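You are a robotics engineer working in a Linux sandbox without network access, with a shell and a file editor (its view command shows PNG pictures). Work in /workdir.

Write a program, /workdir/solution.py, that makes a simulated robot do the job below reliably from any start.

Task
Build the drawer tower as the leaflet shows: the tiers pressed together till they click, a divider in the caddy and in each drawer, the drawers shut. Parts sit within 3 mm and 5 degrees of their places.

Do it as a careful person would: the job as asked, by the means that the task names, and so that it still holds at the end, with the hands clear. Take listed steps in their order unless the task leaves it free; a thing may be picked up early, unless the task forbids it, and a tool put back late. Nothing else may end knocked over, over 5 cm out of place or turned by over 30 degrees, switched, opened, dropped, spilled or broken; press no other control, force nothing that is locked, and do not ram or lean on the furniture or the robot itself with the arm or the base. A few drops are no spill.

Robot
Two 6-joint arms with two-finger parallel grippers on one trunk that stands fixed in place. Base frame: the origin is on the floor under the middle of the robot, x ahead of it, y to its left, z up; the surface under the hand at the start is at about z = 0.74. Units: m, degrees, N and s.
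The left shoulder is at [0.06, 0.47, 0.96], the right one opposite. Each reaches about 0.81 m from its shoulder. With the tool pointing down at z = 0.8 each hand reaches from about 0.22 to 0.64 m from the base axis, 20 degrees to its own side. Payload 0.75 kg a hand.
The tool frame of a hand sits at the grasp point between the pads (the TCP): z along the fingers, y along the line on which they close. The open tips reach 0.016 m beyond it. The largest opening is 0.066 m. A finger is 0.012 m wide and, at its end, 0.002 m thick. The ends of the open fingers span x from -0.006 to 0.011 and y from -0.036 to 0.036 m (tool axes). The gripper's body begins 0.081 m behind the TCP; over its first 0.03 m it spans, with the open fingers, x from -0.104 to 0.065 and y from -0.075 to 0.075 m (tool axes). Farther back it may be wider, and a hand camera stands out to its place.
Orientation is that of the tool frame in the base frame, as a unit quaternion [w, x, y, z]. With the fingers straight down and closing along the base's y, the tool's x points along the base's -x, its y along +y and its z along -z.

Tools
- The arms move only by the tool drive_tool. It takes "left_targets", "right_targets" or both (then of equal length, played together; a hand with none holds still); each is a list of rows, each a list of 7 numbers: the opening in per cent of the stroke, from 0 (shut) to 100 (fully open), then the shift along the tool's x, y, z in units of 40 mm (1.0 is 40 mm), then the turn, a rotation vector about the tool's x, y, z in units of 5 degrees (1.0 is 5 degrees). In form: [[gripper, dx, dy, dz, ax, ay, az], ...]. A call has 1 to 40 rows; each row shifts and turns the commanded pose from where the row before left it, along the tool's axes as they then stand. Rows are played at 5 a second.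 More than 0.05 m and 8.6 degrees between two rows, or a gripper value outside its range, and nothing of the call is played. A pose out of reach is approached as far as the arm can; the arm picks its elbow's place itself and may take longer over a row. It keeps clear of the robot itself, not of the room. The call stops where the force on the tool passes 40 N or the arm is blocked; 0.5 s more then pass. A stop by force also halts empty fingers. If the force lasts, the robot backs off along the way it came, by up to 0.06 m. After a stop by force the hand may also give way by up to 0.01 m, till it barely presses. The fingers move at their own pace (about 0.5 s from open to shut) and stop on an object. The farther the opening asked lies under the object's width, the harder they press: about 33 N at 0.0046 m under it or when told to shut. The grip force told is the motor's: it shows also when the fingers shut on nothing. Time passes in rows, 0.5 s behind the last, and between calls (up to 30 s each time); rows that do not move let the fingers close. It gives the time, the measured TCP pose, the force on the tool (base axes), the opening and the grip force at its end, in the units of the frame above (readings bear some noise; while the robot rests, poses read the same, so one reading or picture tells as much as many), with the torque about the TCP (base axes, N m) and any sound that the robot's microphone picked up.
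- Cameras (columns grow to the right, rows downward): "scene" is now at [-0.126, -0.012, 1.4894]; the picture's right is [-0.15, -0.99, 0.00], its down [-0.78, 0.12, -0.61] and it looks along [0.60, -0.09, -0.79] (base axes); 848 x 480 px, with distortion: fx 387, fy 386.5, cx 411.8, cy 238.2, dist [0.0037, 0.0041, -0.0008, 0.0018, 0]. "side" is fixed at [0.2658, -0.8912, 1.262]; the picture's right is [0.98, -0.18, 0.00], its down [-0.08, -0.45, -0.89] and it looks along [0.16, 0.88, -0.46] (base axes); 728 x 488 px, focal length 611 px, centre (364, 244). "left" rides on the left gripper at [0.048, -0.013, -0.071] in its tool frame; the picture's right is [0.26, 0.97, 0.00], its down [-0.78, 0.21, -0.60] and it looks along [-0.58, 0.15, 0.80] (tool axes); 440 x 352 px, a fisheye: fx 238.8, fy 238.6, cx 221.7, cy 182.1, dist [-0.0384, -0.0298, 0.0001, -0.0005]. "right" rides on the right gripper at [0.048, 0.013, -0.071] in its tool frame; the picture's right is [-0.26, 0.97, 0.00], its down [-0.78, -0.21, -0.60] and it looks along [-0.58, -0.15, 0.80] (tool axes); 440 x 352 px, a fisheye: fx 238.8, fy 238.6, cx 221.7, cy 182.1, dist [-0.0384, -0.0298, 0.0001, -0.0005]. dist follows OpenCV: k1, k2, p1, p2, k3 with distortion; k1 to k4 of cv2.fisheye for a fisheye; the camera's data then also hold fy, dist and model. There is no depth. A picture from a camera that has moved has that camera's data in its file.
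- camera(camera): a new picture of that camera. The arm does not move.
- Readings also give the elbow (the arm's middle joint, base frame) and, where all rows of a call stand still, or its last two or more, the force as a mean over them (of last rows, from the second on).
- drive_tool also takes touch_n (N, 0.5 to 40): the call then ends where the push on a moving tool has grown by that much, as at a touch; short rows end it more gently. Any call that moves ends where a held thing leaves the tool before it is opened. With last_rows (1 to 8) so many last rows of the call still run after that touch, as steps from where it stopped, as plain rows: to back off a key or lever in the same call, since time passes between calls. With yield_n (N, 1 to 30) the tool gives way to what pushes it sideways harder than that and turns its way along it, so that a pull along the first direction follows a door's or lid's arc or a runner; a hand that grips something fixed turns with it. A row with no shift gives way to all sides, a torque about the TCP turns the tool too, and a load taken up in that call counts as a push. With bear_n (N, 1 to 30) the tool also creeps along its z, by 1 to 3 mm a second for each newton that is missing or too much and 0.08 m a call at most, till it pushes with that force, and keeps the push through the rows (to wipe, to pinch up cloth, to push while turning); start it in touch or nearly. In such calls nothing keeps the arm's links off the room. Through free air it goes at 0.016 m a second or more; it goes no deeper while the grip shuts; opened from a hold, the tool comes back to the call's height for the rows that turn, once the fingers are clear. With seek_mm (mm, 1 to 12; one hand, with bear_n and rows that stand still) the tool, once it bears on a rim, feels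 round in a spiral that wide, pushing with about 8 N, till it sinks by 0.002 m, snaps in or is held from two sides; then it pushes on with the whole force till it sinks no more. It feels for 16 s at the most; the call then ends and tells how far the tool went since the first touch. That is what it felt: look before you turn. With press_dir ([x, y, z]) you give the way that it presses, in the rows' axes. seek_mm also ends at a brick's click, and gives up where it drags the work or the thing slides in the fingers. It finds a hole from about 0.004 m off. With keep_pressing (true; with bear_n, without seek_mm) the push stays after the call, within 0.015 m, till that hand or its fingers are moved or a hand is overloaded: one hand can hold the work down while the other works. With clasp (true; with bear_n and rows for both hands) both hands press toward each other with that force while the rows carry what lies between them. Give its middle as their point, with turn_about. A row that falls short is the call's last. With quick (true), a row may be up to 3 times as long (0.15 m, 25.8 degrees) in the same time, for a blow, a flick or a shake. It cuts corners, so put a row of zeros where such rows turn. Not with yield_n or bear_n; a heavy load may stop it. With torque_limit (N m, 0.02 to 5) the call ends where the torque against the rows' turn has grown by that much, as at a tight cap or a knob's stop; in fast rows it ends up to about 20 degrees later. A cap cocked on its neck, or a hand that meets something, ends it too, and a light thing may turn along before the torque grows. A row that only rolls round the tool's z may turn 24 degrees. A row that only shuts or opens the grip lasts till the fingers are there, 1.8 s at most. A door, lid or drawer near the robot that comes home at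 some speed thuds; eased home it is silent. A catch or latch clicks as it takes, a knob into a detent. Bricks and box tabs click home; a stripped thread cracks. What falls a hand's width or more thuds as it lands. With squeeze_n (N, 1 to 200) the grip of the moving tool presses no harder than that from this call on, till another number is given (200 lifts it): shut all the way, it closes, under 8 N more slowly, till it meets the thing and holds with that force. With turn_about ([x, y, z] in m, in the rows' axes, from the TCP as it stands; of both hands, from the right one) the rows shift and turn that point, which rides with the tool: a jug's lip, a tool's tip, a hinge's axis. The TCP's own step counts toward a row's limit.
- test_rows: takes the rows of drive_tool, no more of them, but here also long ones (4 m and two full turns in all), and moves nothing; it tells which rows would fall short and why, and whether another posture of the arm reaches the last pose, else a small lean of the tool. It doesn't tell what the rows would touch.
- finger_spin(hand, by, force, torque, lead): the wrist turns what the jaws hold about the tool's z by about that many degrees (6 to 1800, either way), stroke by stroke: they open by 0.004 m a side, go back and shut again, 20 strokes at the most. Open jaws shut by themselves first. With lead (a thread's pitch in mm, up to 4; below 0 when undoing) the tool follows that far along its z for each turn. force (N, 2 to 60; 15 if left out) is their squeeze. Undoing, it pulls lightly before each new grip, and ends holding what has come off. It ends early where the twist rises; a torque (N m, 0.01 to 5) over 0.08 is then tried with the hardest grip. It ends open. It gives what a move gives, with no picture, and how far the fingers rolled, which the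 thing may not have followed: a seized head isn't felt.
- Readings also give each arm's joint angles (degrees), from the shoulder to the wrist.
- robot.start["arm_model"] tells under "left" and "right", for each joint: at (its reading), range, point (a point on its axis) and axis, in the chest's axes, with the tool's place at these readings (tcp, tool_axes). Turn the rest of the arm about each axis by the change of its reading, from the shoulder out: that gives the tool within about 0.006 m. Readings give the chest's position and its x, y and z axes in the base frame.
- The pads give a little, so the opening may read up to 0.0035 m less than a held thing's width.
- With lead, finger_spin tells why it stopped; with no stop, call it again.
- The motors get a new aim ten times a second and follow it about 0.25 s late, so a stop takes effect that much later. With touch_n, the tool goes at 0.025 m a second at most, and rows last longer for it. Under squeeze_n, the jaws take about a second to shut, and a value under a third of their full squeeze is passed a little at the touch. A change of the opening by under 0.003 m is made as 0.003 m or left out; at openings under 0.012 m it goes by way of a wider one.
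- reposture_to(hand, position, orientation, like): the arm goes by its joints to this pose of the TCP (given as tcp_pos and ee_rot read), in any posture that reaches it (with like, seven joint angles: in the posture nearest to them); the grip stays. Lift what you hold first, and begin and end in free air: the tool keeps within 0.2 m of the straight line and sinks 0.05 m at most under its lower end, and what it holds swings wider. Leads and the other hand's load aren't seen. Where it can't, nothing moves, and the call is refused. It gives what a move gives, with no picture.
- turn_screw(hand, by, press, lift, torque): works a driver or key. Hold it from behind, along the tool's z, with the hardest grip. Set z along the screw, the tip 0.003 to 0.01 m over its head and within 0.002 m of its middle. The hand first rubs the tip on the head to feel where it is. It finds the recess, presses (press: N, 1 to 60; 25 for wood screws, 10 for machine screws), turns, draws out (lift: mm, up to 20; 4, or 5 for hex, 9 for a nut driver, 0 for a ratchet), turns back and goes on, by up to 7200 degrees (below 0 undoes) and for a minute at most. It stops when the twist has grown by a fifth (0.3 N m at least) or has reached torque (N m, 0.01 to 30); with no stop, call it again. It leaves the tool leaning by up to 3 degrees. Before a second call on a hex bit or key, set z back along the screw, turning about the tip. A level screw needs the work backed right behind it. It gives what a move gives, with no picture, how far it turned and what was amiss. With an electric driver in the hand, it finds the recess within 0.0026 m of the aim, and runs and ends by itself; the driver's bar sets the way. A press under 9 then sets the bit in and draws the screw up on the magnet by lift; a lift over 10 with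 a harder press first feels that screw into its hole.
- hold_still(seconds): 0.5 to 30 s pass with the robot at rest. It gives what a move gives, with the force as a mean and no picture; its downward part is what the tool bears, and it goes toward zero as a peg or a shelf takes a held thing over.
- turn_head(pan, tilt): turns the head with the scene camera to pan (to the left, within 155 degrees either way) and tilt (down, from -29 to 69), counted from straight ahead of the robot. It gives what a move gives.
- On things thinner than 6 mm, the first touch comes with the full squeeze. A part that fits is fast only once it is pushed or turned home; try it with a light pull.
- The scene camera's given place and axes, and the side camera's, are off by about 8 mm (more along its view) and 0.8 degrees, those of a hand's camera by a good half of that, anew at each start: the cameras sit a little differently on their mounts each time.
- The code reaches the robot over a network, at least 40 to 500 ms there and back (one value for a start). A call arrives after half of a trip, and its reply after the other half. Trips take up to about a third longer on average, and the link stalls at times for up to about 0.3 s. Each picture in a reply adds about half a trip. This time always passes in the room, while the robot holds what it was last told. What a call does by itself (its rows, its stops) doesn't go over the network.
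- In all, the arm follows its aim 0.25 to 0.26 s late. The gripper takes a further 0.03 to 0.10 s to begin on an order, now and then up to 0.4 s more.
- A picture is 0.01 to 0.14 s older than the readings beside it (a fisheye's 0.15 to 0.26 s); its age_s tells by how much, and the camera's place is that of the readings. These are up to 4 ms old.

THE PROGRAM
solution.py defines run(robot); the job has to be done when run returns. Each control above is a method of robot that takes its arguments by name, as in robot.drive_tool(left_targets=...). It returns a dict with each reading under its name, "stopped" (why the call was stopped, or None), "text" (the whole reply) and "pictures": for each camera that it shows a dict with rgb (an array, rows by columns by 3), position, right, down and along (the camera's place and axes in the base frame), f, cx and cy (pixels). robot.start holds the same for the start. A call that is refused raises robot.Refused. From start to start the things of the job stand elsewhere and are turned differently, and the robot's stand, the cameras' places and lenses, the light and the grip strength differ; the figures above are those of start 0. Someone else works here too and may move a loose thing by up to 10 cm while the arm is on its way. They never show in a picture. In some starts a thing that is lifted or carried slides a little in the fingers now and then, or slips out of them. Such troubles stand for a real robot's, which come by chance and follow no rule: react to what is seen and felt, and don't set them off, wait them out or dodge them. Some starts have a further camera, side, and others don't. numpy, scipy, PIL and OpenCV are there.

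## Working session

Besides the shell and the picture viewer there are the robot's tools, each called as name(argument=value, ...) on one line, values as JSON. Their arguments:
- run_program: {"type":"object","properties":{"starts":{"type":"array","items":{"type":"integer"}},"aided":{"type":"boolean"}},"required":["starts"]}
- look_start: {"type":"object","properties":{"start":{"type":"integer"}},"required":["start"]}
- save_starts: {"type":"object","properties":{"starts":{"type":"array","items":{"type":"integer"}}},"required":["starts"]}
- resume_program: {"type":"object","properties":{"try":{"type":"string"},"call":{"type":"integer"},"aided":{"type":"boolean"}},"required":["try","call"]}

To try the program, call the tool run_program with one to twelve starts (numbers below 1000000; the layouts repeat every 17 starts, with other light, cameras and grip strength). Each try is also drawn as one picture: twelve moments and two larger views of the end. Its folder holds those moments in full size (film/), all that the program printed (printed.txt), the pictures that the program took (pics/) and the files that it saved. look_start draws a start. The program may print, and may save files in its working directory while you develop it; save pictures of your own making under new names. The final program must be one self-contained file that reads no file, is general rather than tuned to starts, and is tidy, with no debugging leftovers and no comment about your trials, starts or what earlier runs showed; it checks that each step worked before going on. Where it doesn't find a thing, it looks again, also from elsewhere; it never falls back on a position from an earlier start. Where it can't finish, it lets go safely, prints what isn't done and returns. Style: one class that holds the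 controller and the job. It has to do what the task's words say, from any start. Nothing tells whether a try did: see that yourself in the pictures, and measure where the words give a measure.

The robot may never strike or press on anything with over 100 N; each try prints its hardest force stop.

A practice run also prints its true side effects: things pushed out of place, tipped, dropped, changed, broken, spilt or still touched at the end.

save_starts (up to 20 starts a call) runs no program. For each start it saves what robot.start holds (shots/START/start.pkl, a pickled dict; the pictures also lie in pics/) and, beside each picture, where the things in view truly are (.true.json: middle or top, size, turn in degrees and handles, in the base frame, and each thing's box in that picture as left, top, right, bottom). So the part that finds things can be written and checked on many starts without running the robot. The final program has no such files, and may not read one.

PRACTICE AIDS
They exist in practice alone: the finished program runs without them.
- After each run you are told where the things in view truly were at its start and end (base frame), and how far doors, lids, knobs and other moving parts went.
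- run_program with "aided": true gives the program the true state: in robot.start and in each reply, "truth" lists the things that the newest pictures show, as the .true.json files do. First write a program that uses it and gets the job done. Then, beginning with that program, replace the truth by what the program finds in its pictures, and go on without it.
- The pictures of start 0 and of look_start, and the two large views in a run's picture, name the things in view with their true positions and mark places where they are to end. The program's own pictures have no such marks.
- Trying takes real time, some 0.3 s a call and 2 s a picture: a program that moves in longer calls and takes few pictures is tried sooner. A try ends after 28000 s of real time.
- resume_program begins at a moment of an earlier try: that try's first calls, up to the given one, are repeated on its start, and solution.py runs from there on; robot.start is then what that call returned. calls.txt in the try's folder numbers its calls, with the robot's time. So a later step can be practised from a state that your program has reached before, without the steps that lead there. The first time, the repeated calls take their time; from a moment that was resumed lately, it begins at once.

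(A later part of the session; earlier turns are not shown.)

```bash
cd /workdir; wc -l dev/src/*.py; cat dev/src/5_handling.py
```

```text
   256 dev/src/1_geometry.py
   291 dev/src/2_vision.py
   376 dev/src/3_belief.py
   261 dev/src/4_motion.py
   338 dev/src/5_handling.py
   374 dev/src/6_job.py
  1896 total

    # ------------------------------------------------------------ taking and putting

    def all_grips(self, name, hands=HANDS):
        """The pinches of a part's walls, each with the tool's pose in the part's axes as its hold."""
        node, choices = self.nodes[name], []
        depth = {'holder': 7, 'purple divider': 11}.get(node.sort, 21)
        for rank, (x, y, rim, along) in enumerate(node.kind.walls):
            for hand, flip, lean in itertools.product(hands, (0, 180), (0, -10, 10, -20, 20, -30, 30, -40, 40)):
                hold = fingers_at(np.array([x, y, rim - depth]) * MM, (along + flip) * DEG, lean * DEG)
                choices.append(Record(hand=hand, hold=hold, cost=0.15 * min(rank, 3) + (lean / 30)**2))
        return choices

    def usable(self, name, T, choices, taking=False, limit=None):
        """Those grips that an arm reaches, clear of all else, when the part is at T; the best first."""
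        world, fit = self.obstacles(moved={} if self.nodes[name].parent in HANDS else {name: T}), []
        for choice in sorted(choices, key=lambda choice: choice.cost):
            q = self.posture(choice.hand, T @ choice.hold)
            if leeway(q) < (0 if taking else 4 * DEG):
                continue
            openings = (PINCH_OPEN if taking else RELEASE_OPEN,) + (() if 'divider' in name else (10 * MM,))
            room = [self.clearance(self.spheres(choice.hand, q, opening, False), world) for opening in openings]
            if min(room) > 2 * MM:
                cost = choice.cost + (max(0, 55 * DEG - q[2]) / (25 * DEG))**2 + max(0, 1 - room[0] / (6 * MM))
                fit.append(Record(**{**vars(choice), 'cost': cost + 0.3 * (q[5] / np.pi)**2}))
                if len(fit) == limit:
                    break
        return sorted(fit, key=lambda choice: choice.cost)

    def approach(self, name, wanted):
        """Brings open fingers over the best of the wanted grips, looking at the part on the way. Gives that grip."""
        choice = None
        for back in (70 * MM, 32 * MM, 32 * MM, 32 * MM):
            options = self.usable(name, self.place(name), wanted, True, 40)
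            if not options:
                raise RuntimeError(f'there is no way to take the {name}')
            choice = next((c for c in options if choice and c.hand == choice.hand and c.hold is choice.hold), options[0])
            goal = self.place(name) @ choice.hold
            if np.linalg.norm((goal - self.place(OTHER[choice.hand]))[:3, 3]) < 0.35:
                self.park(OTHER[choice.hand])
            self.travel(choice.hand, self.posture(choice.hand, goal @ shift(z=-back)), STROKE)
            self.expect(choice.hand, name)
            if back < 50 * MM and (abs(gap(goal, self.place(name) @ choice.hold)) < spread(8, 6)).all():
                return choice
        raise RuntimeError(f'the {name} does not stay in place')

    def pinch(self, name, wanted):
        """Shuts the fingers on a part in the best of the wanted grips. Gives that grip as it has turned out."""
        choice = self.approach(name, wanted)
        hand, goal = choice.hand, self.place(name) @ choice.hold
        self.glide(hand, goal @ shift(z=-26 * MM), grip=PINCH_OPEN)
        self.glide(hand, goal @ shift(z=-7 * MM))
        self.creep(hand, goal, spread([2, 1.5, 2.01], 2))
        for _ in range(3):
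            error = gap(goal, self.place(hand)) * [1, 0, 1, 0, 1, 0]
            opening = self.set_grip(hand, 0)
            if 0.8 * MM < opening < 9 * MM:
                choice.hold = nudge(choice.hold, error)
                return choice
            self.set_grip(hand, PINCH_OPEN)
            if opening < 14 * MM or 'divider' not in name:
                break
            self.settle(hand, shift(z=5 * MM) @ self.place(hand), spread(1.5, 2))  # they have caught the holder
        self.nodes[name].sure = False
        raise RuntimeError(f'the fingers have missed the {name}')

    def lift(self, name, hand, hold, doubt):
        """Lifts a pinched part off its seat; the hold is known to about so many mm and degrees."""
        up = self.place(name)[:3, 2]
        self.add(name, hand, inv(hold), spread(0.2, 0.2), self.nodes[name].sort)
        self.nodes[name].taken = hold
        self.loosen(name, self.sliding(name, doubt, doubt))
        self.glide(hand, pose(p=up * 20 * MM) @ self.place(hand), 3 * MM)
        self.glide(hand, shift(z=25 * MM) @ self.place(hand) @ shift(z=-10 * MM))

    def pick(self, name, wanted):
        """Takes a part by the best of the wanted grips and lifts it."""
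        choice = self.pinch(name, wanted)
        self.lift(name, choice.hand, choice.hold, 2.3)

    def sunk(self, name):
        """How far a part has slid down between the fingers since they took it."""
        node = self.nodes[name]
        return (apply(inv(node.T), TIP) - apply(node.taken, TIP))[2]

    def slide_board(self, distance):
        """Slides the board by its nearest holder that far toward the left shoulder, or away from it."""
        hand, before = 'left', self.place('board')
        holder = min(self.parts('holder'), key=lambda name: np.linalg.norm(self.centre(name) - SHOULDER[hand]))
        way = unit((SHOULDER[hand] - self.centre(holder)) * [1, 1, 0]) * np.sign(distance)
        options = self.all_grips(holder, (hand,))
        options = [c for c in self.usable(holder, self.place(holder), options, True)
                   if leeway(self.posture(hand, pose(p=way * abs(distance)) @ self.place(holder) @ c.hold)) > 0]
        if not options:
            raise RuntimeError('the board cannot be slid')
        start = self.place(holder) @ shift(z=-2 * MM) @ options[0].hold
        self.travel(hand, self.posture(hand, shift(z=50 * MM) @ start), 42 * MM)
        self.glide(hand, shift(z=12 * MM) @ start)
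        self.settle(hand, start, spread([2, 2, 1.5], 2))
        grasped = self.set_grip(hand, 0) > 10 * MM
        hold = self.place(holder, hand)
        for _ in range(int(abs(distance) / (4 * MM)) + 12 if grasped else 0):
            gone = (self.place(hand) - start)[:3, 3] @ way
            if gone > abs(distance):
                break
            felt = self.glide(hand, pose(p=way * (gone + 6 * MM)) @ start, 3 * MM)[f'{hand}_force']
            print('>>> slide', gap(start, self.place(hand)) / spread(1, 1), felt, self.arms[hand].opening)
            self.loosen('board', np.diag(spread([4, 4, 0], [0, 0, 0.9])**2))
            self.assume(holder, hand, hold, spread(0.3, 1e3))
            if np.linalg.norm(felt) > 33 or self.arms[hand].opening < 10 * MM:
                break
        self.relax(hand)
        self.set_grip(hand, 42 * MM)
        self.glide(hand, shift(z=50 * MM) @ self.place(hand))
        self.resync(hand)
        self.loosen('board', np.diag(spread([4, 4, 0], 0)**2))
        self.review()
        self.home, self.site = self.place('board') @ inv(before) @ self.home, self.place(BASE)

    def prod(self, name, spot, way, distance):
        """Pushes a part that far with the left hand's shut fingertips, at a spot and along a way given in its axes."""
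        hand, world, run_up = 'left', self.obstacles(), 9 * MM

        def tool(progress, back=0):
            T = pose(axes) @ pose(p=-TIP) @ shift(z=6 * MM)
            fingers = apply(T, np.vstack([FINGER, FINGER * [1, -1, 1]]))
            lead = (fingers[fingers[:, 2] < 5 * MM] @ way).max()
            return self.place(name) @ pose(p=spot + way * (progress - lead)) @ T @ shift(z=-back)

        def free(T):
            q = self.posture(hand, T)
            return leeway(q) > ease * DEG and q[2] > LOWEST[2] + 5 * ease * DEG \
                and self.clearance(self.spheres(hand, q, 0), world) > 4 * MM

        for ease, lean, azimuth, roll in itertools.product((2, 0), range(0, 70, 4), range(0, 360, 10), range(0, 360, 90)):
            z = -(turn('z', azimuth * DEG) @ turn('y', lean * DEG))[:3, 2]
            x = unit(np.cross(way, z))
            axes = np.c_[x, np.cross(z, x), z] @ turn('z', roll * DEG)[:3, :3]
            if free(tool(-run_up)) and free(tool(-run_up, 30 * MM)):
                break
        else:
            return
        self.travel(hand, self.posture(hand, tool(-run_up, 30 * MM)), 0)
        self.glide(hand, tool(-run_up, 4 * MM))
        self.settle(hand, tool(-run_up), spread(2, 1.5))
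        for progress in (0, distance):
            self.glide(hand, tool(progress), 4 * MM)
        self.glide(hand, tool(distance - run_up, 4 * MM))
        self.withdraw(hand, 35 * MM)
        self.nodes[name].T = self.nodes[name].T @ pose(p=way * distance)
        self.loosen(name, np.diag(spread(0.5 + 5 * abs(way), [0.1, 0.1, 2])**2))

    def release(self, name, parent, height):
        """Lets go of a part that stands at that height in its new parent's axes, and draws the hand away."""
        hand = self.nodes[name].parent
        self.lay_flat(name, parent, height)
        self.set_grip(hand, RELEASE_OPEN)
        self.withdraw(hand)

    def withdraw(self, hand, distance=50 * MM):
        self.glide(hand, self.place(hand) @ shift(z=-distance), 10 * MM)
        self.resync(hand)

    def lower(self, name, goal):
        """Lowers a held part to a pose in short moves, or till it is felt to stand: it may hang lower than believed."""
        hand, least = self.nodes[name].parent, 12
        for _ in range(12):
            height = max(0, gap(goal, self.place(name))[2] - 5 * MM)
            felt = self.glide(name, goal @ shift(z=height), 3 * MM)[f'{hand}_force'][2]
            if height == 0 or felt > least + 9:
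                break
            least = min(least, felt)

    def stand(self, name, T):
        """Stands a held part on the board."""
        hand = self.nodes[name].parent
        self.travel(hand, self.posture(hand, T @ shift(z=36 * MM) @ self.place(hand, name)))
        self.settle(name, T @ shift(z=21 * MM), spread([3, 3, 4], 1.5))
        self.lower(name, T @ shift(z=-4 * MM))

    def put(self, name, T):
        """Sets a held box down on the board."""
        hand = self.nodes[name].parent
        self.stand(name, T)
        self.release(name, 'board', -self.nodes[name].kind.low[2])
        self.set_grip(hand, STROKE)
        self.expect(hand, name)

    def footprints(self, names):
        return {name: apply(self.place(name), self.nodes[name].kind.coarse.points) for name in names}

    @staticmethod
    def within(points, T, low, high):
        local = apply(inv(T), points)[:, :2]
        return ((local > low) & (local < high)).all(1).any()

    def on_board(self, T, margin):
        return (abs(apply(inv(self.place('board')), T[:3, 3])[:2]) < BOARD - margin).all()

    def free_places(self, name, zones=()):
        """Level poses for a box on free places of the board, off the tower's site and these zones; the handiest first."""
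        kind, here, board = self.nodes[name].kind, self.place(name), self.place('board')
        taken = [points[::4] for points in self.footprints(set(self.parts()) - set(self.family(name))).values()]
        taken += [apply(T, lattice(low + 5 * MM, high - 5 * MM, 0.02)) for T, (low, high) in [(self.site, SITE), *zones]]
        spots = apply(board, lattice(0.03 - BOARD, BOARD - 0.03, 0.012))
        reach = cdist(spots[:, :2], [SHOULDER[hand][:2] for hand in HANDS]).min(1)
        inside = (BOARD - abs(apply(inv(board), spots)[:, :2])).min(1)
        cost = np.linalg.norm(spots - here[:3, 3], axis=1) + 3 * np.maximum(0, reach - 0.48) + 3 * np.maximum(0, 0.06 - inside)
        places = []
        for angle in np.arange(0, 360, 15) * DEG:
            axes = turn('z', angle)[:3, :2]
            low, high = (spots @ axes + end[:2] for end in (kind.low, kind.high))
            room = np.maximum(low[:, None] - np.vstack(taken) @ axes, np.vstack(taken) @ axes - high[:, None]).max(2).min(1)
            swing = abs((angle - heading(here) + np.pi) % (2 * np.pi) - np.pi)
            total = cost + 0.03 * swing + 15 * np.maximum(0, 18 * MM - room)
            places += [(total[k], *spots[k, :2], angle) for k in np.flatnonzero(room > 6 * MM)]
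        return (self.level(*place[1:], -kind.low[2]) for place in sorted(places))

    def relocate(self, name, wanted, zones=()):
        """Puts a box on a free place, if it can be on one where one of the wanted grips takes it."""
        now = self.usable(name, self.place(name), self.all_grips(name), True)
        places = list(self.free_places(name, zones)) if now else []
        for T in itertools.chain((T for T in places if self.usable(name, T, wanted, True, 1)), places):
            both = self.usable(name, T, now, limit=12)
            if both:
                self.pick(name, both)
                return self.put(name, T)
        raise RuntimeError(f'there is no way to bring the {name} to a free place')

    def present_grip(self, name):
        hand = self.nodes[name].parent
        return [Record(hand=hand, hold=self.place(hand, name), cost=0)]

    def set_down(self, name):
        for T in self.free_places(name):
            if self.usable(name, T, self.present_grip(name)):
                return self.put(name, T)
        raise RuntimeError(f'there is no free place for the {name}')

    def grips_for(self, name, uses, hands=HANDS, choices=None):
        choices = choices or self.all_grips(name, hands)
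        for T in uses:
            choices = self.usable(name, T, choices)
        return choices

    def grip_will_do(self, name, uses):
        return self.sunk(name) < (4 if 'purple' in name else 8) * MM and self.grips_for(name, uses, choices=self.present_grip(name))

    def regrip(self, name, uses):
        """Stands a divider on the board and shifts the parted fingers along it, to a grip that will do at these poses."""
        hand = self.nodes[name].parent
        side = self.place(hand, name)[1, 1]
        alike = [grip for grip in self.all_grips(name, (hand,)) if not grip.askew and grip.hold[1, 1] * side > 0]
        wanted = self.grips_for(name, uses, choices=alike)
        for T in self.free_places(name):
            if self.usable(name, T, self.present_grip(name)) and self.usable(name, T, wanted):
                hold = self.usable(name, T, wanted)[0].hold
                self.stand(name, T)
                self.lay_flat(name, 'board', 0)
                self.set_grip(hand, REGRIP_OPEN)
                self.glide(hand, self.place(name) @ hold, 3 * MM)
                self.settle(hand, self.place(name) @ hold, spread([3, 2, 2], 3))
                self.set_grip(hand, 0)
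                self.lift(name, hand, hold, 4)
                return self.see(self.snap(hand), name)
        raise RuntimeError(f'there is no free place for the {name}')

    def fetch(self, name, uses, hands=HANDS):
        """Gets a box into a grip that will do at all the poses where it is to be used."""
        if self.nodes[name].parent in HANDS:
            if self.nodes[name].parent in hands and self.grip_will_do(name, uses):
                return
            self.set_down(name)
        wanted = self.grips_for(name, uses, hands)
        if not self.usable(name, self.place(name), wanted, True, 1):
            self.relocate(name, wanted)
        self.pick(name, wanted)

    # ------------------------------------------------------------ fitting one part to another

    def spectate(self, name, target, poses, view):
        """Sets the other hand's camera to watch a held part, out of its way to these poses on the target.

        The view is (focus, azimuth, elevation, distance) in the target's axes.
        """
        hand, T = self.nodes[name].parent, self.place(target)
        postures = [self.posture(hand, T @ local @ self.place(hand, name)) for local in poses]
        focus, azimuth, elevation, distance = view
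        azimuth += (0, 20, -20)[self.troubles % 3]
        for way in (np.linspace(self.arms[hand].q, postures[0], 8)[5:-1], ()):
            coming = np.vstack([self.spheres(hand, q, RELEASE_OPEN) for q in (*way, *postures)])
            if self.watch(OTHER[hand], apply(T, focus), heading(T) + azimuth * DEG, elevation * DEG, distance, coming):
                return
        raise RuntimeError(f'the {OTHER[hand]} camera finds no place to look from')

    def bring(self, name, target, poses, view, own=False):
        """Brings a held part to the first of its poses on the target, with the other hand's camera watching."""
        hand = self.nodes[name].parent
        self.park(hand)
        self.spectate(name, target, poses, view)
        self.expect(OTHER[hand], target)
        self.travel(hand, self.posture(hand, self.place(target) @ poses[0] @ self.place(hand, name)))
        if self.parked(OTHER[hand]):
            self.spectate(name, target, poses, view)
        self.loosen(name, self.sliding(name, 1, 1))
        self.observe(name, target, own)
        if self.sunk(name) > 8 * MM:
            raise RuntimeError(f'the {name} has slid in the fingers')

    def observe(self, name, target, own=False):
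        """Measures a held part and its target together. Gives the part's pose in the target's axes."""
        hand, seen = self.nodes[name].parent, set()
        parts = (name,) if self.covers(name, target) else (target, name)
        for camera in (OTHER[hand], hand)[:1 + own]:
            pic = self.snap(camera)
            self.loosen(name, self.sliding(name, 0.15, 0.15))
            seen |= {part for part in parts if self.see(pic, part)}
        for part in set(parts) - seen:
            raise RuntimeError(f'the {part} is not where it should be')
        return self.place(name, target)

    def covers(self, name, target):
        """Tells whether a tier hangs so close over another that it hides the rim."""
        return name in TIERS and self.place(name, target)[2, 3] < TIER + 60 * MM

    def align(self, name, target, local, tolerance, own=False):
        """Moves a held part till the cameras show it at a pose on its target."""
        for _ in range(3):
            self.creep(name, self.place(target) @ local, tolerance)
            self.observe(name, target, own)
            if (abs(gap(self.place(name, target), local)) < 2.5 * tolerance).all():
                break

    def touched(self, name, target, mm=1.5):
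        """After a contact both the held part and the tower may have given way."""
        root = self.root(target)
        self.loosen(name, self.sliding(name, 0.7, 1))
        self.loosen(root, self.sliding(root, mm, 1))
```

```bash
cd /workdir; cat dev/src/6_job.py
```

```text
    # ------------------------------------------------------------ the leaflet's steps

    def find_parts(self):
        """Calibrates the hands' cameras, and finds the board and all parts."""
        for hand in HANDS:
            if not self.calibrate(hand, prepare(self.robot.start['pictures'][hand])):
                self.calibrate(hand, self.snap(hand))
        self.robot.turn_head(pan=0, tilt=50)
        for pic in self.overviews():
            if 'board' not in self.nodes:
                self.add('board', None, find_board(pic, self.place(pic.camera)), spread([30, 30, 1.5], [0.1, 0.1, 3]))
                self.assume('board', pic.camera, self.place('board', pic.camera), spread([5, 5, 1e3], [1e3, 1e3, 1]))
            self.survey(pic)
            missing = [sort for sort, count in PARTS.items() if len(self.parts(sort)) < count]
            if not missing:
                break
        else:
            raise RuntimeError(f'a {missing[0]} is nowhere to be found')
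        for name in sorted(self.loose(), key=lambda name: -abs(self.centre(name)[1])):
            if not self.nodes[name].sure or self.nodes[name].lead < CLEAR_LEAD:
                self.inspect(name)

    def blockers(self, site, prints):
        """The things on the tower's site and in the drawers' lane, but for one drawer that can be the first in."""
        on_site, in_lane = ([name for name, points in prints.items() if self.within(points, site, *zone)]
                            for zone in (SITE, LANE))
        spare = [name for name in in_lane if self.nodes[name].sort == 'drawer' and name not in on_site][:1]
        return [name for name in dict.fromkeys(on_site + in_lane) if name not in spare]

    def choose_site(self):
        """A place for the tower that both arms reach well, its front to the left, with little to clear away."""
        prints = self.footprints(set(self.parts()) - {BASE})
        sites = []
        for x, y, a in itertools.product(np.arange(0.27, 0.47, 0.015), np.arange(-0.12, 0.121, 0.015), range(150, 211, 10)):
            T = self.level(x, y, a * DEG, PLUG)
            if self.on_board(T, 0.075):
                blockers = self.blockers(T, prints)
                if all(self.nodes[self.root(name)].sort != 'holder' for name in blockers):
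                    reach = sum((max(0, np.linalg.norm((x, y) - SHOULDER[hand][:2]) - 0.53) / 0.04)**2 for hand in HANDS)
                    sites.append((len(blockers) + reach + ((a - 180) / 25)**2, T))
        if not sites:
            raise RuntimeError('there is no place for the tower')
        return min(sites, key=lambda site: site[0])[1]

    def clear(self, names, *zones):
        """Moves boxes off the site and these zones, each to where the hand that needs it later can take it."""
        for name in names:
            hand, use = ('left', shift(0, -OUT, FLOOR)) if 'drawer' in name else ('right', shift(z=2 * TIER))
            self.relocate(name, self.grips_for(name, [self.site @ use], (hand,)), zones)

    def clear_site(self):
        for name in filter(None, map(self.held, HANDS)):
            self.set_down(name)
        self.clear(self.blockers(self.site, self.footprints(set(self.loose()) - {BASE})), (self.site, LANE))

    def found_tower(self):
        """Stands the lowest casing where both arms can work on it."""
        if self.site is None:
            self.home = self.site = self.choose_site()
        self.clear_site()
        self.fetch(BASE, [self.site])
        self.put(BASE, self.site)

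    def drawer_in(self, casing):
        return self.held(casing, 'drawer') or self.held(casing, 'shut drawer')

    def add_drawer(self, casing):
        if not self.drawer_in(casing):
            self.fit_drawer(casing)
        self.shut(casing)

    def add_divider(self, tier):
        box = self.drawer_in(tier) or tier
        if not self.held(box):
            self.fit_divider(box)
        if box != tier:
            self.shut(tier)

    def add_tier(self, name, lower):
        if not self.clicked(name):
            self.stack(name, lower)
        if not self.clicked(name):
            self.press(name)
        self.assume(name, lower, shift(z=TIER), spread([0.3, 0.3, 1e3], [1e3, 1e3, 0.2]))
        self.add(name, lower, shift(z=TIER), spread(0.3, 0.2), name)
        self.loosen(BASE, self.sliding(BASE, 3, 2))

    def clicked(self, name):
        """Tells whether all joints of the tower up to this tier have been heard to click."""
        return self.clicks >= TIERS.index(name)

    def fit_drawer(self, casing):
        """Slides a drawer into a casing, most of the way."""
        name = self.held('left', 'drawer')
        if name is None:
            self.clear_site()
            prints = self.footprints(self.loose('drawer'))
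            name = min(prints, key=lambda n: (not self.within(prints[n], self.site, *LANE),
                                              np.linalg.norm(self.centre(n) - self.site[:3, 3])))
        entry, deep = shift(0, -OUT, FLOOR + 5 * MM), shift(0, -AJAR, FLOOR + 0.5 * MM)
        self.fetch(name, [self.place(casing) @ T for T in (entry, deep)], ('left',))
        tolerance = spread([0.7, 2, 1.1], [0.7, 0.8, 0.5])
        poses = [shift(0, -6 * MM, 20 * MM) @ entry, entry, shift(y=32 * MM) @ entry]
        self.bring(name, casing, poses, ((0, -0.06, 0.025), -90, 55, 0.165))
        for x, z in ((0, 0), (0, 2), (1.2, 0), (-1.2, 0)):
            start = shift(x * MM, 0, z * MM) @ entry
            self.align(name, casing, shift(0, -4 * MM, 4 * MM) @ start, spread([1, 2, 1.5], 1))
            self.align(name, casing, start, tolerance)
            self.creep(name, self.place(casing) @ shift(y=14 * MM) @ start, tolerance, 5 * MM)
            self.glide(name, self.place(casing) @ shift(x * MM, 32 * MM, -6.5 * MM) @ entry, 3 * MM)
            self.touched(name, casing)
            if self.observe(name, casing)[1, 3] > 21 * MM - OUT:
                break
            self.glide(name, self.place(casing) @ shift(0, -6 * MM, 6 * MM) @ entry, 5 * MM)
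            self.touched(name, casing)
            self.observe(name, casing)
        else:
            raise RuntimeError(f'the {name} does not go into the {casing}')
        self.spectate(name, casing, [poses[-1], deep, shift(z=50 * MM) @ deep], ((0, -0.02, 0.025), -90, 45, 0.2))
        for T in (shift(y=-48 * MM) @ deep, deep):
            self.glide(name, self.place(casing) @ T, 4 * MM)
            self.touched(name, casing)
            if self.observe(name, casing)[1, 3] < T[1, 3] - 15 * MM:
                raise RuntimeError(f'the {name} sticks in the {casing}')
        self.release(name, casing, FLOOR)

    def shut(self, casing):
        """Shuts a drawer by pinching its front to the casing's crossbar; a tower that has strayed is drawn back by it."""
        name = self.drawer_in(casing)
        choices = [Record(hand=hand, hold=shift(x * MM, -57.8 * MM, 29 * MM) @ turn('z', flip * DEG) @ turn('y', lean * DEG)
                          @ DOWN @ pose(p=-TIP), cost=(lean / 30)**2 + (hand == 'right'))
                   for hand, x, flip, lean in itertools.product(HANDS, (-19, 19), (0, 180), (0, -15, 15, -30, 30))]
        reached = [(c.cost + 0.3 * np.linalg.norm(q - self.arms[c.hand].q), c) for c in choices
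                   for q in [self.posture(c.hand, self.place(casing) @ c.hold)] if leeway(q) > 5 * DEG]
        if not reached:
            raise RuntimeError(f'the front of the {name} is out of reach')
        choice = min(reached, key=lambda pair: pair[0])[1]
        hand, ajar = choice.hand, np.clip(self.place(name, casing)[1, 3], -40 * MM, 0)
        over = self.place(casing) @ shift(y=ajar / 2) @ choice.hold
        self.park(OTHER[hand])
        self.travel(hand, self.posture(hand, over @ shift(z=-40 * MM)), min(STROKE, 32 * MM - ajar))
        self.glide(hand, over)
        self.glide(hand, self.place(casing) @ choice.hold, 3 * MM, grip=26 * MM)
        self.settle(hand, self.place(casing) @ choice.hold, spread([3, 1, 2.5], [2, 2, 1]))
        opening = self.set_grip(hand, 0, 5)
        strayed = gap(self.place(BASE), self.home) * [1, 1, 0, 0, 0, 1]
        if 2 * MM < opening < 7 * MM and (abs(strayed) > spread(22, 10)).any():
            self.glide(hand, nudge(self.place(BASE), strayed) @ self.place(hand, BASE), 3 * MM)
            self.nodes[BASE].T = nudge(self.nodes[BASE].T, strayed)
            self.loosen(BASE, self.sliding(BASE, 4, 3))
        self.set_grip(hand, RELEASE_OPEN + 4 * MM)
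        self.withdraw(hand)
        self.loosen(BASE, self.sliding(BASE, 1.5, 1.5))
        if opening > 7 * MM:
            raise RuntimeError(f'the {name} does not shut')
        self.add(name, casing, shift(0, -1 * MM, FLOOR), spread(0.2, 0.15), 'shut drawer')

    def out_of_reach(self, name):
        """How much nearer to the left shoulder a divider would have to stand for a square pinch."""
        grips, T = self.all_grips(name), self.place(name)
        way = unit((SHOULDER['left'] - T[:3, 3]) * [1, 1, 0])
        return next((d for d in np.arange(0, 0.12, 0.004)
                     if any(leeway(self.posture(c.hand, pose(p=way * d) @ T @ c.hold)) > 3 * DEG for c in grips)), 0.12)

    def take_divider(self, name, box, ways):
        """Takes a divider so that it can go one of these ways into a box, having drawn the board nearer if need be."""
        if self.out_of_reach(name):
            self.slide_board(0.85 * max(map(self.out_of_reach, self.loose(self.nodes[name].sort))) + 8 * MM)
        self.pick(name, [grip for way in ways for grip in self.grips_for(name, [self.place(box) @ T for T in way])])

    def between_ribs(self, name, box):
        """Tells whether both ends of a held divider are in their slots.

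        One that is behind a drawer's ribs may have drawn the drawer out, but unlike one between them it can go backward.
        """
        y, ribs_top, _ = SLOT[self.nodes[box].sort]
        self.touched(name, box)
        if apply(self.observe(name, box, True), [[-0.04, 0, 0], [0.04, 0, 0]])[:, 2].max() > ribs_top - 2.5 * MM:
            return False
        if box != 'caddy':
            T = self.place(name, box)
            self.glide(name, self.place(box) @ pose(T[:3, :3], (0, y + 8 * MM, ribs_top - 11 * MM)), 3 * MM)
            self.touched(name, box, 3)
            self.observe(name, box, True)
        return abs(self.place(name, box)[1, 3] - y - 0.5 * MM) < 4 * MM

    def fit_divider(self, box):
        """Lowers a divider into the slots of a drawer or the caddy."""
        sort = 'yellow divider' if box == 'caddy' else 'purple divider'
        y, ribs_top, rim = SLOT[self.nodes[box].sort]
        ways = [[shift(0, y, z) @ turn('z', flip) for z in (rim + 18 * MM, ribs_top + 5 * MM, FLOOR)] for flip in (0, np.pi)]
        name = self.held('left', sort) or self.held('right', sort)
        if name is None:
            name = min(self.loose(sort), key=lambda name: self.centre(name)[0])
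            self.take_divider(name, box, ways)
        hand = self.nodes[name].parent

        def handiness(way):
            q = self.posture(hand, self.place(box) @ way[-1] @ self.place(hand, name))
            return min(leeway(q), 10 * DEG) - 0.02 * abs(q[5])

        poses = max(ways, key=handiness)
        _, hover, seat = poses
        uses = [self.place(box) @ T for T in poses]
        if not self.grip_will_do(name, uses):
            self.regrip(name, uses)
        self.bring(name, box, poses, ((0, y, ribs_top), -90 if hand == 'left' else 90, 50, 0.165), True)
        tolerance = spread([0.7, 0.7, 1.5], [1.5, 1, 0.6])
        ahead = MM if hand == 'left' else -MM
        for aside, along in ((0, 0), (0, 0), (1, -1), (-1, 1), (1, 1), (-1, -1)):
            start = shift(aside * MM, (along - 2.5) * ahead) @ hover
            self.align(name, box, shift(z=rim - ribs_top) @ start, 1.5 * tolerance, True)
            self.align(name, box, start, tolerance, True)
            self.creep(name, self.place(box) @ shift(z=-2.5 * MM) @ start, tolerance)
            for depth in (9.5, 14):
                self.glide(name, self.place(box) @ shift(0, 4.5 * ahead, -depth * MM) @ start, 2 * MM)
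            if self.between_ribs(name, box):
                break
            self.glide(name, shift(z=rim - ribs_top + 22 * MM) @ self.place(name))
            self.touched(name, box)
            self.observe(name, box, True)
        else:
            raise RuntimeError(f'the {name} does not go into its slots')
        self.lower(name, self.place(box) @ shift(z=-2 * MM) @ seat)
        self.release(name, box, FLOOR)
        self.add(name, box, seat, spread(0.2, 0.15), sort)
        self.loosen(BASE, self.sliding(BASE, 2, 2))
        self.expect(OTHER[hand], box)

    def stack(self, name, lower):
        """Sets a casing or the caddy on the tier below: a back corner of its plug dips in and slides into its corner."""
        def hung(inside, up, roll=1.8, pitch=2):
            tilt = PLUG_CORNER @ turn('y', roll * DEG) @ turn('x', -pitch * DEG) @ inv(PLUG_CORNER)
            return shift(-0.75 * inside * MM, (1 - inside) * MM, TIER + up * MM) @ tilt

        poses, tolerance = [hung(5.5, 38), hung(5.5, 18), shift(z=TIER)], spread([0.8, 1, 1.5], [0.8, 0.6, 0.6])
        self.fetch(name, [self.place(lower) @ T for T in poses[1:]], ('right',))
        self.bring(name, lower, poses, ((0, 0, TIER + 30 * MM), 90, 50, 0.19))
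        self.align(name, lower, hung(5.5, 25), 1.5 * tolerance)
        self.align(name, lower, poses[1], tolerance)
        self.creep(name, self.place(lower) @ hung(5.5, 6), tolerance)
        for way in ((5.5, 0.5), (-2.5, 0), (-2, -1, 0, 1)):
            self.glide(name, self.place(lower) @ hung(*way), 2 * MM)
        self.release(name, lower, TIER + 1 * MM)
        self.add(name, lower, shift(z=TIER + 1 * MM), spread([1, 1, 2], [2, 2, 1]), name)
        self.loosen(BASE, self.sliding(BASE, 4, 2))
        self.attach(name, 'board')
        seen = self.measure(self.snap('left'), name, stray=self.sliding(name, 6, 5))
        if not seen or (abs(gap(poses[-1], self.place(name, lower))) > spread([5, 5, 5], [2, 2, 4])).any():
            raise RuntimeError(f'the {name} sits on the rim of the {lower}')

    def press(self, name):
        """Presses on the middle of a tier's floor with shut fingers till it clicks."""
        T, hand = self.place(name), 'right'
        arm, away = self.arms[hand], np.arctan2(*(T[:2, 3] - SHOULDER[hand][:2])[::-1])
        spot = pose(p=apply(T, [0, -0.012 * (name == 'caddy'), FLOOR])) @ turn('z', away)
        for lean in (0, 10, 20, 30):
            tool = spot @ turn('y', -lean * DEG) @ DOWN @ pose(p=-TIP)
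            if self.posture(hand, tool)[2] > 58 * DEG:
                break
        self.park(OTHER[hand])
        self.travel(hand, self.posture(hand, shift(z=80 * MM) @ tool), 0)
        self.glide(hand, shift(z=15 * MM) @ tool)
        self.creep(hand, shift(z=4 * MM) @ tool, spread([2, 2, 2.1], 3))
        felt = self.glide(hand, tool, 3 * MM)[f'{hand}_force']
        _, places, axes = chain(hand, arm.q)
        per_newton = np.cross(axes, apply(tool, TIP) - places) @ [0, 0, -1] / STIFFNESS
        asked = 0
        while not self.clicked(name) and np.linalg.norm(felt) < 34 and asked < 45:
            more = np.clip((34 - np.linalg.norm(felt)) / 3, 1.5, 5)
            felt = self.drive(hand, [arm.q + per_newton * more] * 2)[f'{hand}_force']
            asked += more
        print('>>> press', asked, felt, gap(tool, self.place(hand)) / spread(1, 1))
        self.drive(hand, [arm.q - per_newton * asked * k / 6 for k in range(1, 7)])
        self.glide(hand, shift(z=80 * MM) @ self.place(hand))
        self.resync(hand)
        if not self.clicked(name):
            raise RuntimeError(f'the {name} does not click')

    def finish(self):
        """Pushes home the drawers, which the work above them has shaken, and checks that they are shut."""
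        if not self.clicked(TIERS[-1]):
            self.press(TIERS[-1])
        self.drawers_ajar()
        for level in (2, 1, 0):
            self.prod(BASE, KNOB_FRONT + [0, 0, level * TIER], np.array([0, 1, 0]), 6 * MM)
        ajar = self.drawers_ajar()
        self.park()
        if ajar:
            raise RuntimeError(f'the {ajar[0]} is not shut')

    def drawers_ajar(self):
        """Looks at the tower's front from the side. Gives the drawers that stand out."""
        T, drawers = self.place(BASE), self.parts('shut drawer')
        if not self.watch('left', apply(T, [0, -0.04, 1.5 * TIER]), heading(T) + 140 * DEG, 35 * DEG, 0.19):
            raise RuntimeError('the left camera finds no place to look from')
        pic = self.snap('left')
        self.see(pic, BASE)
        out = {}
        for name in drawers:
            fit = self.fit(pic, [name], np.diag(spread([0, 4, 0], 0)**2))
            out[name] = -gap(self.place(name, pic.camera), fit.T)[1] if fit else 0
        print('>>> ajar', out)
        return [name for name in drawers if out[name] > 3 * MM]

    def get_clear(self):
        """Takes both hands out of any contact, and looks at what they hold."""
        for hand, arm in self.arms.items():
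            self.resync(hand)
            name = self.held(hand)
            if name in TIERS[1:] and self.clicked(name):
                self.release(name, TIERS[TIERS.index(name) - 1], TIER)
                continue
            if not self.in_free_air(hand):
                if name is None:
                    self.set_grip(hand, max(arm.grip, RELEASE_OPEN))
                    self.withdraw(hand)
                    continue
                x, y, _ = self.place(name, BASE)[:3, 3]
                if self.nodes[name].sort == 'drawer' and abs(x) < 20 * MM and -OUT - 8 * MM < y < 0:
                    self.glide(name, self.place(name) @ shift(y=-OUT - 8 * MM - y), 5 * MM)
                self.glide(hand, shift(z=60 * MM) @ self.place(hand))
            if name:
                self.loosen(name, self.sliding(name, 5, 8))
                if 'divider' in name:
                    self.see(self.snap(hand), name)

    def attempt(self, step, *arguments):
        """Does a step, after a trouble anew from how things then stand. Gives whether it is done."""
        for again in range(TRIES):
            try:
                if again:
                    self.get_clear()
                if self.done:
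                    self.review()
                if self.done > 1:
                    self.site = self.place(BASE)
                step(*arguments)
                return True
            except (RuntimeError, self.robot.Refused) as trouble:
                print(f'Trouble: {trouble}.')
                self.troubles += 1
                if self.site is not None and self.nodes[BASE].parent == 'board':
                    self.nodes[BASE].sure = False
        return False

    def let_go(self):
        """Sets down whatever the hands hold, and takes them away."""
        for _ in range(3):
            try:
                self.get_clear()
                for name in filter(None, map(self.held, HANDS)):
                    self.set_down(name)
                return self.park()
            except (RuntimeError, self.robot.Refused) as trouble:
                print(f'Trouble: {trouble}.')

    def build(self):
        steps = [('finding the parts', self.find_parts), ('setting up the white casing', self.found_tower)]
        for lower, upper in zip(TIERS, TIERS[1:]):
            steps += [(f'the drawer in the {lower}', self.add_drawer, lower),
                      (f'the divider in the {lower}', self.add_divider, lower),
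                      (f'the {upper} on the {lower}', self.add_tier, upper, lower)]
        steps += [('the divider in the caddy', self.add_divider, TIERS[-1]), ('shutting the drawers', self.finish)]
        while self.done < len(steps) and self.attempt(*steps[self.done][1:]):
            self.done += 1
        if self.done < len(steps):
            self.let_go()
            print('Not done: ' + ', '.join(step[0] for step in steps[self.done:]) + '.')


def run(robot):
    TowerBuilder(robot).build()
```

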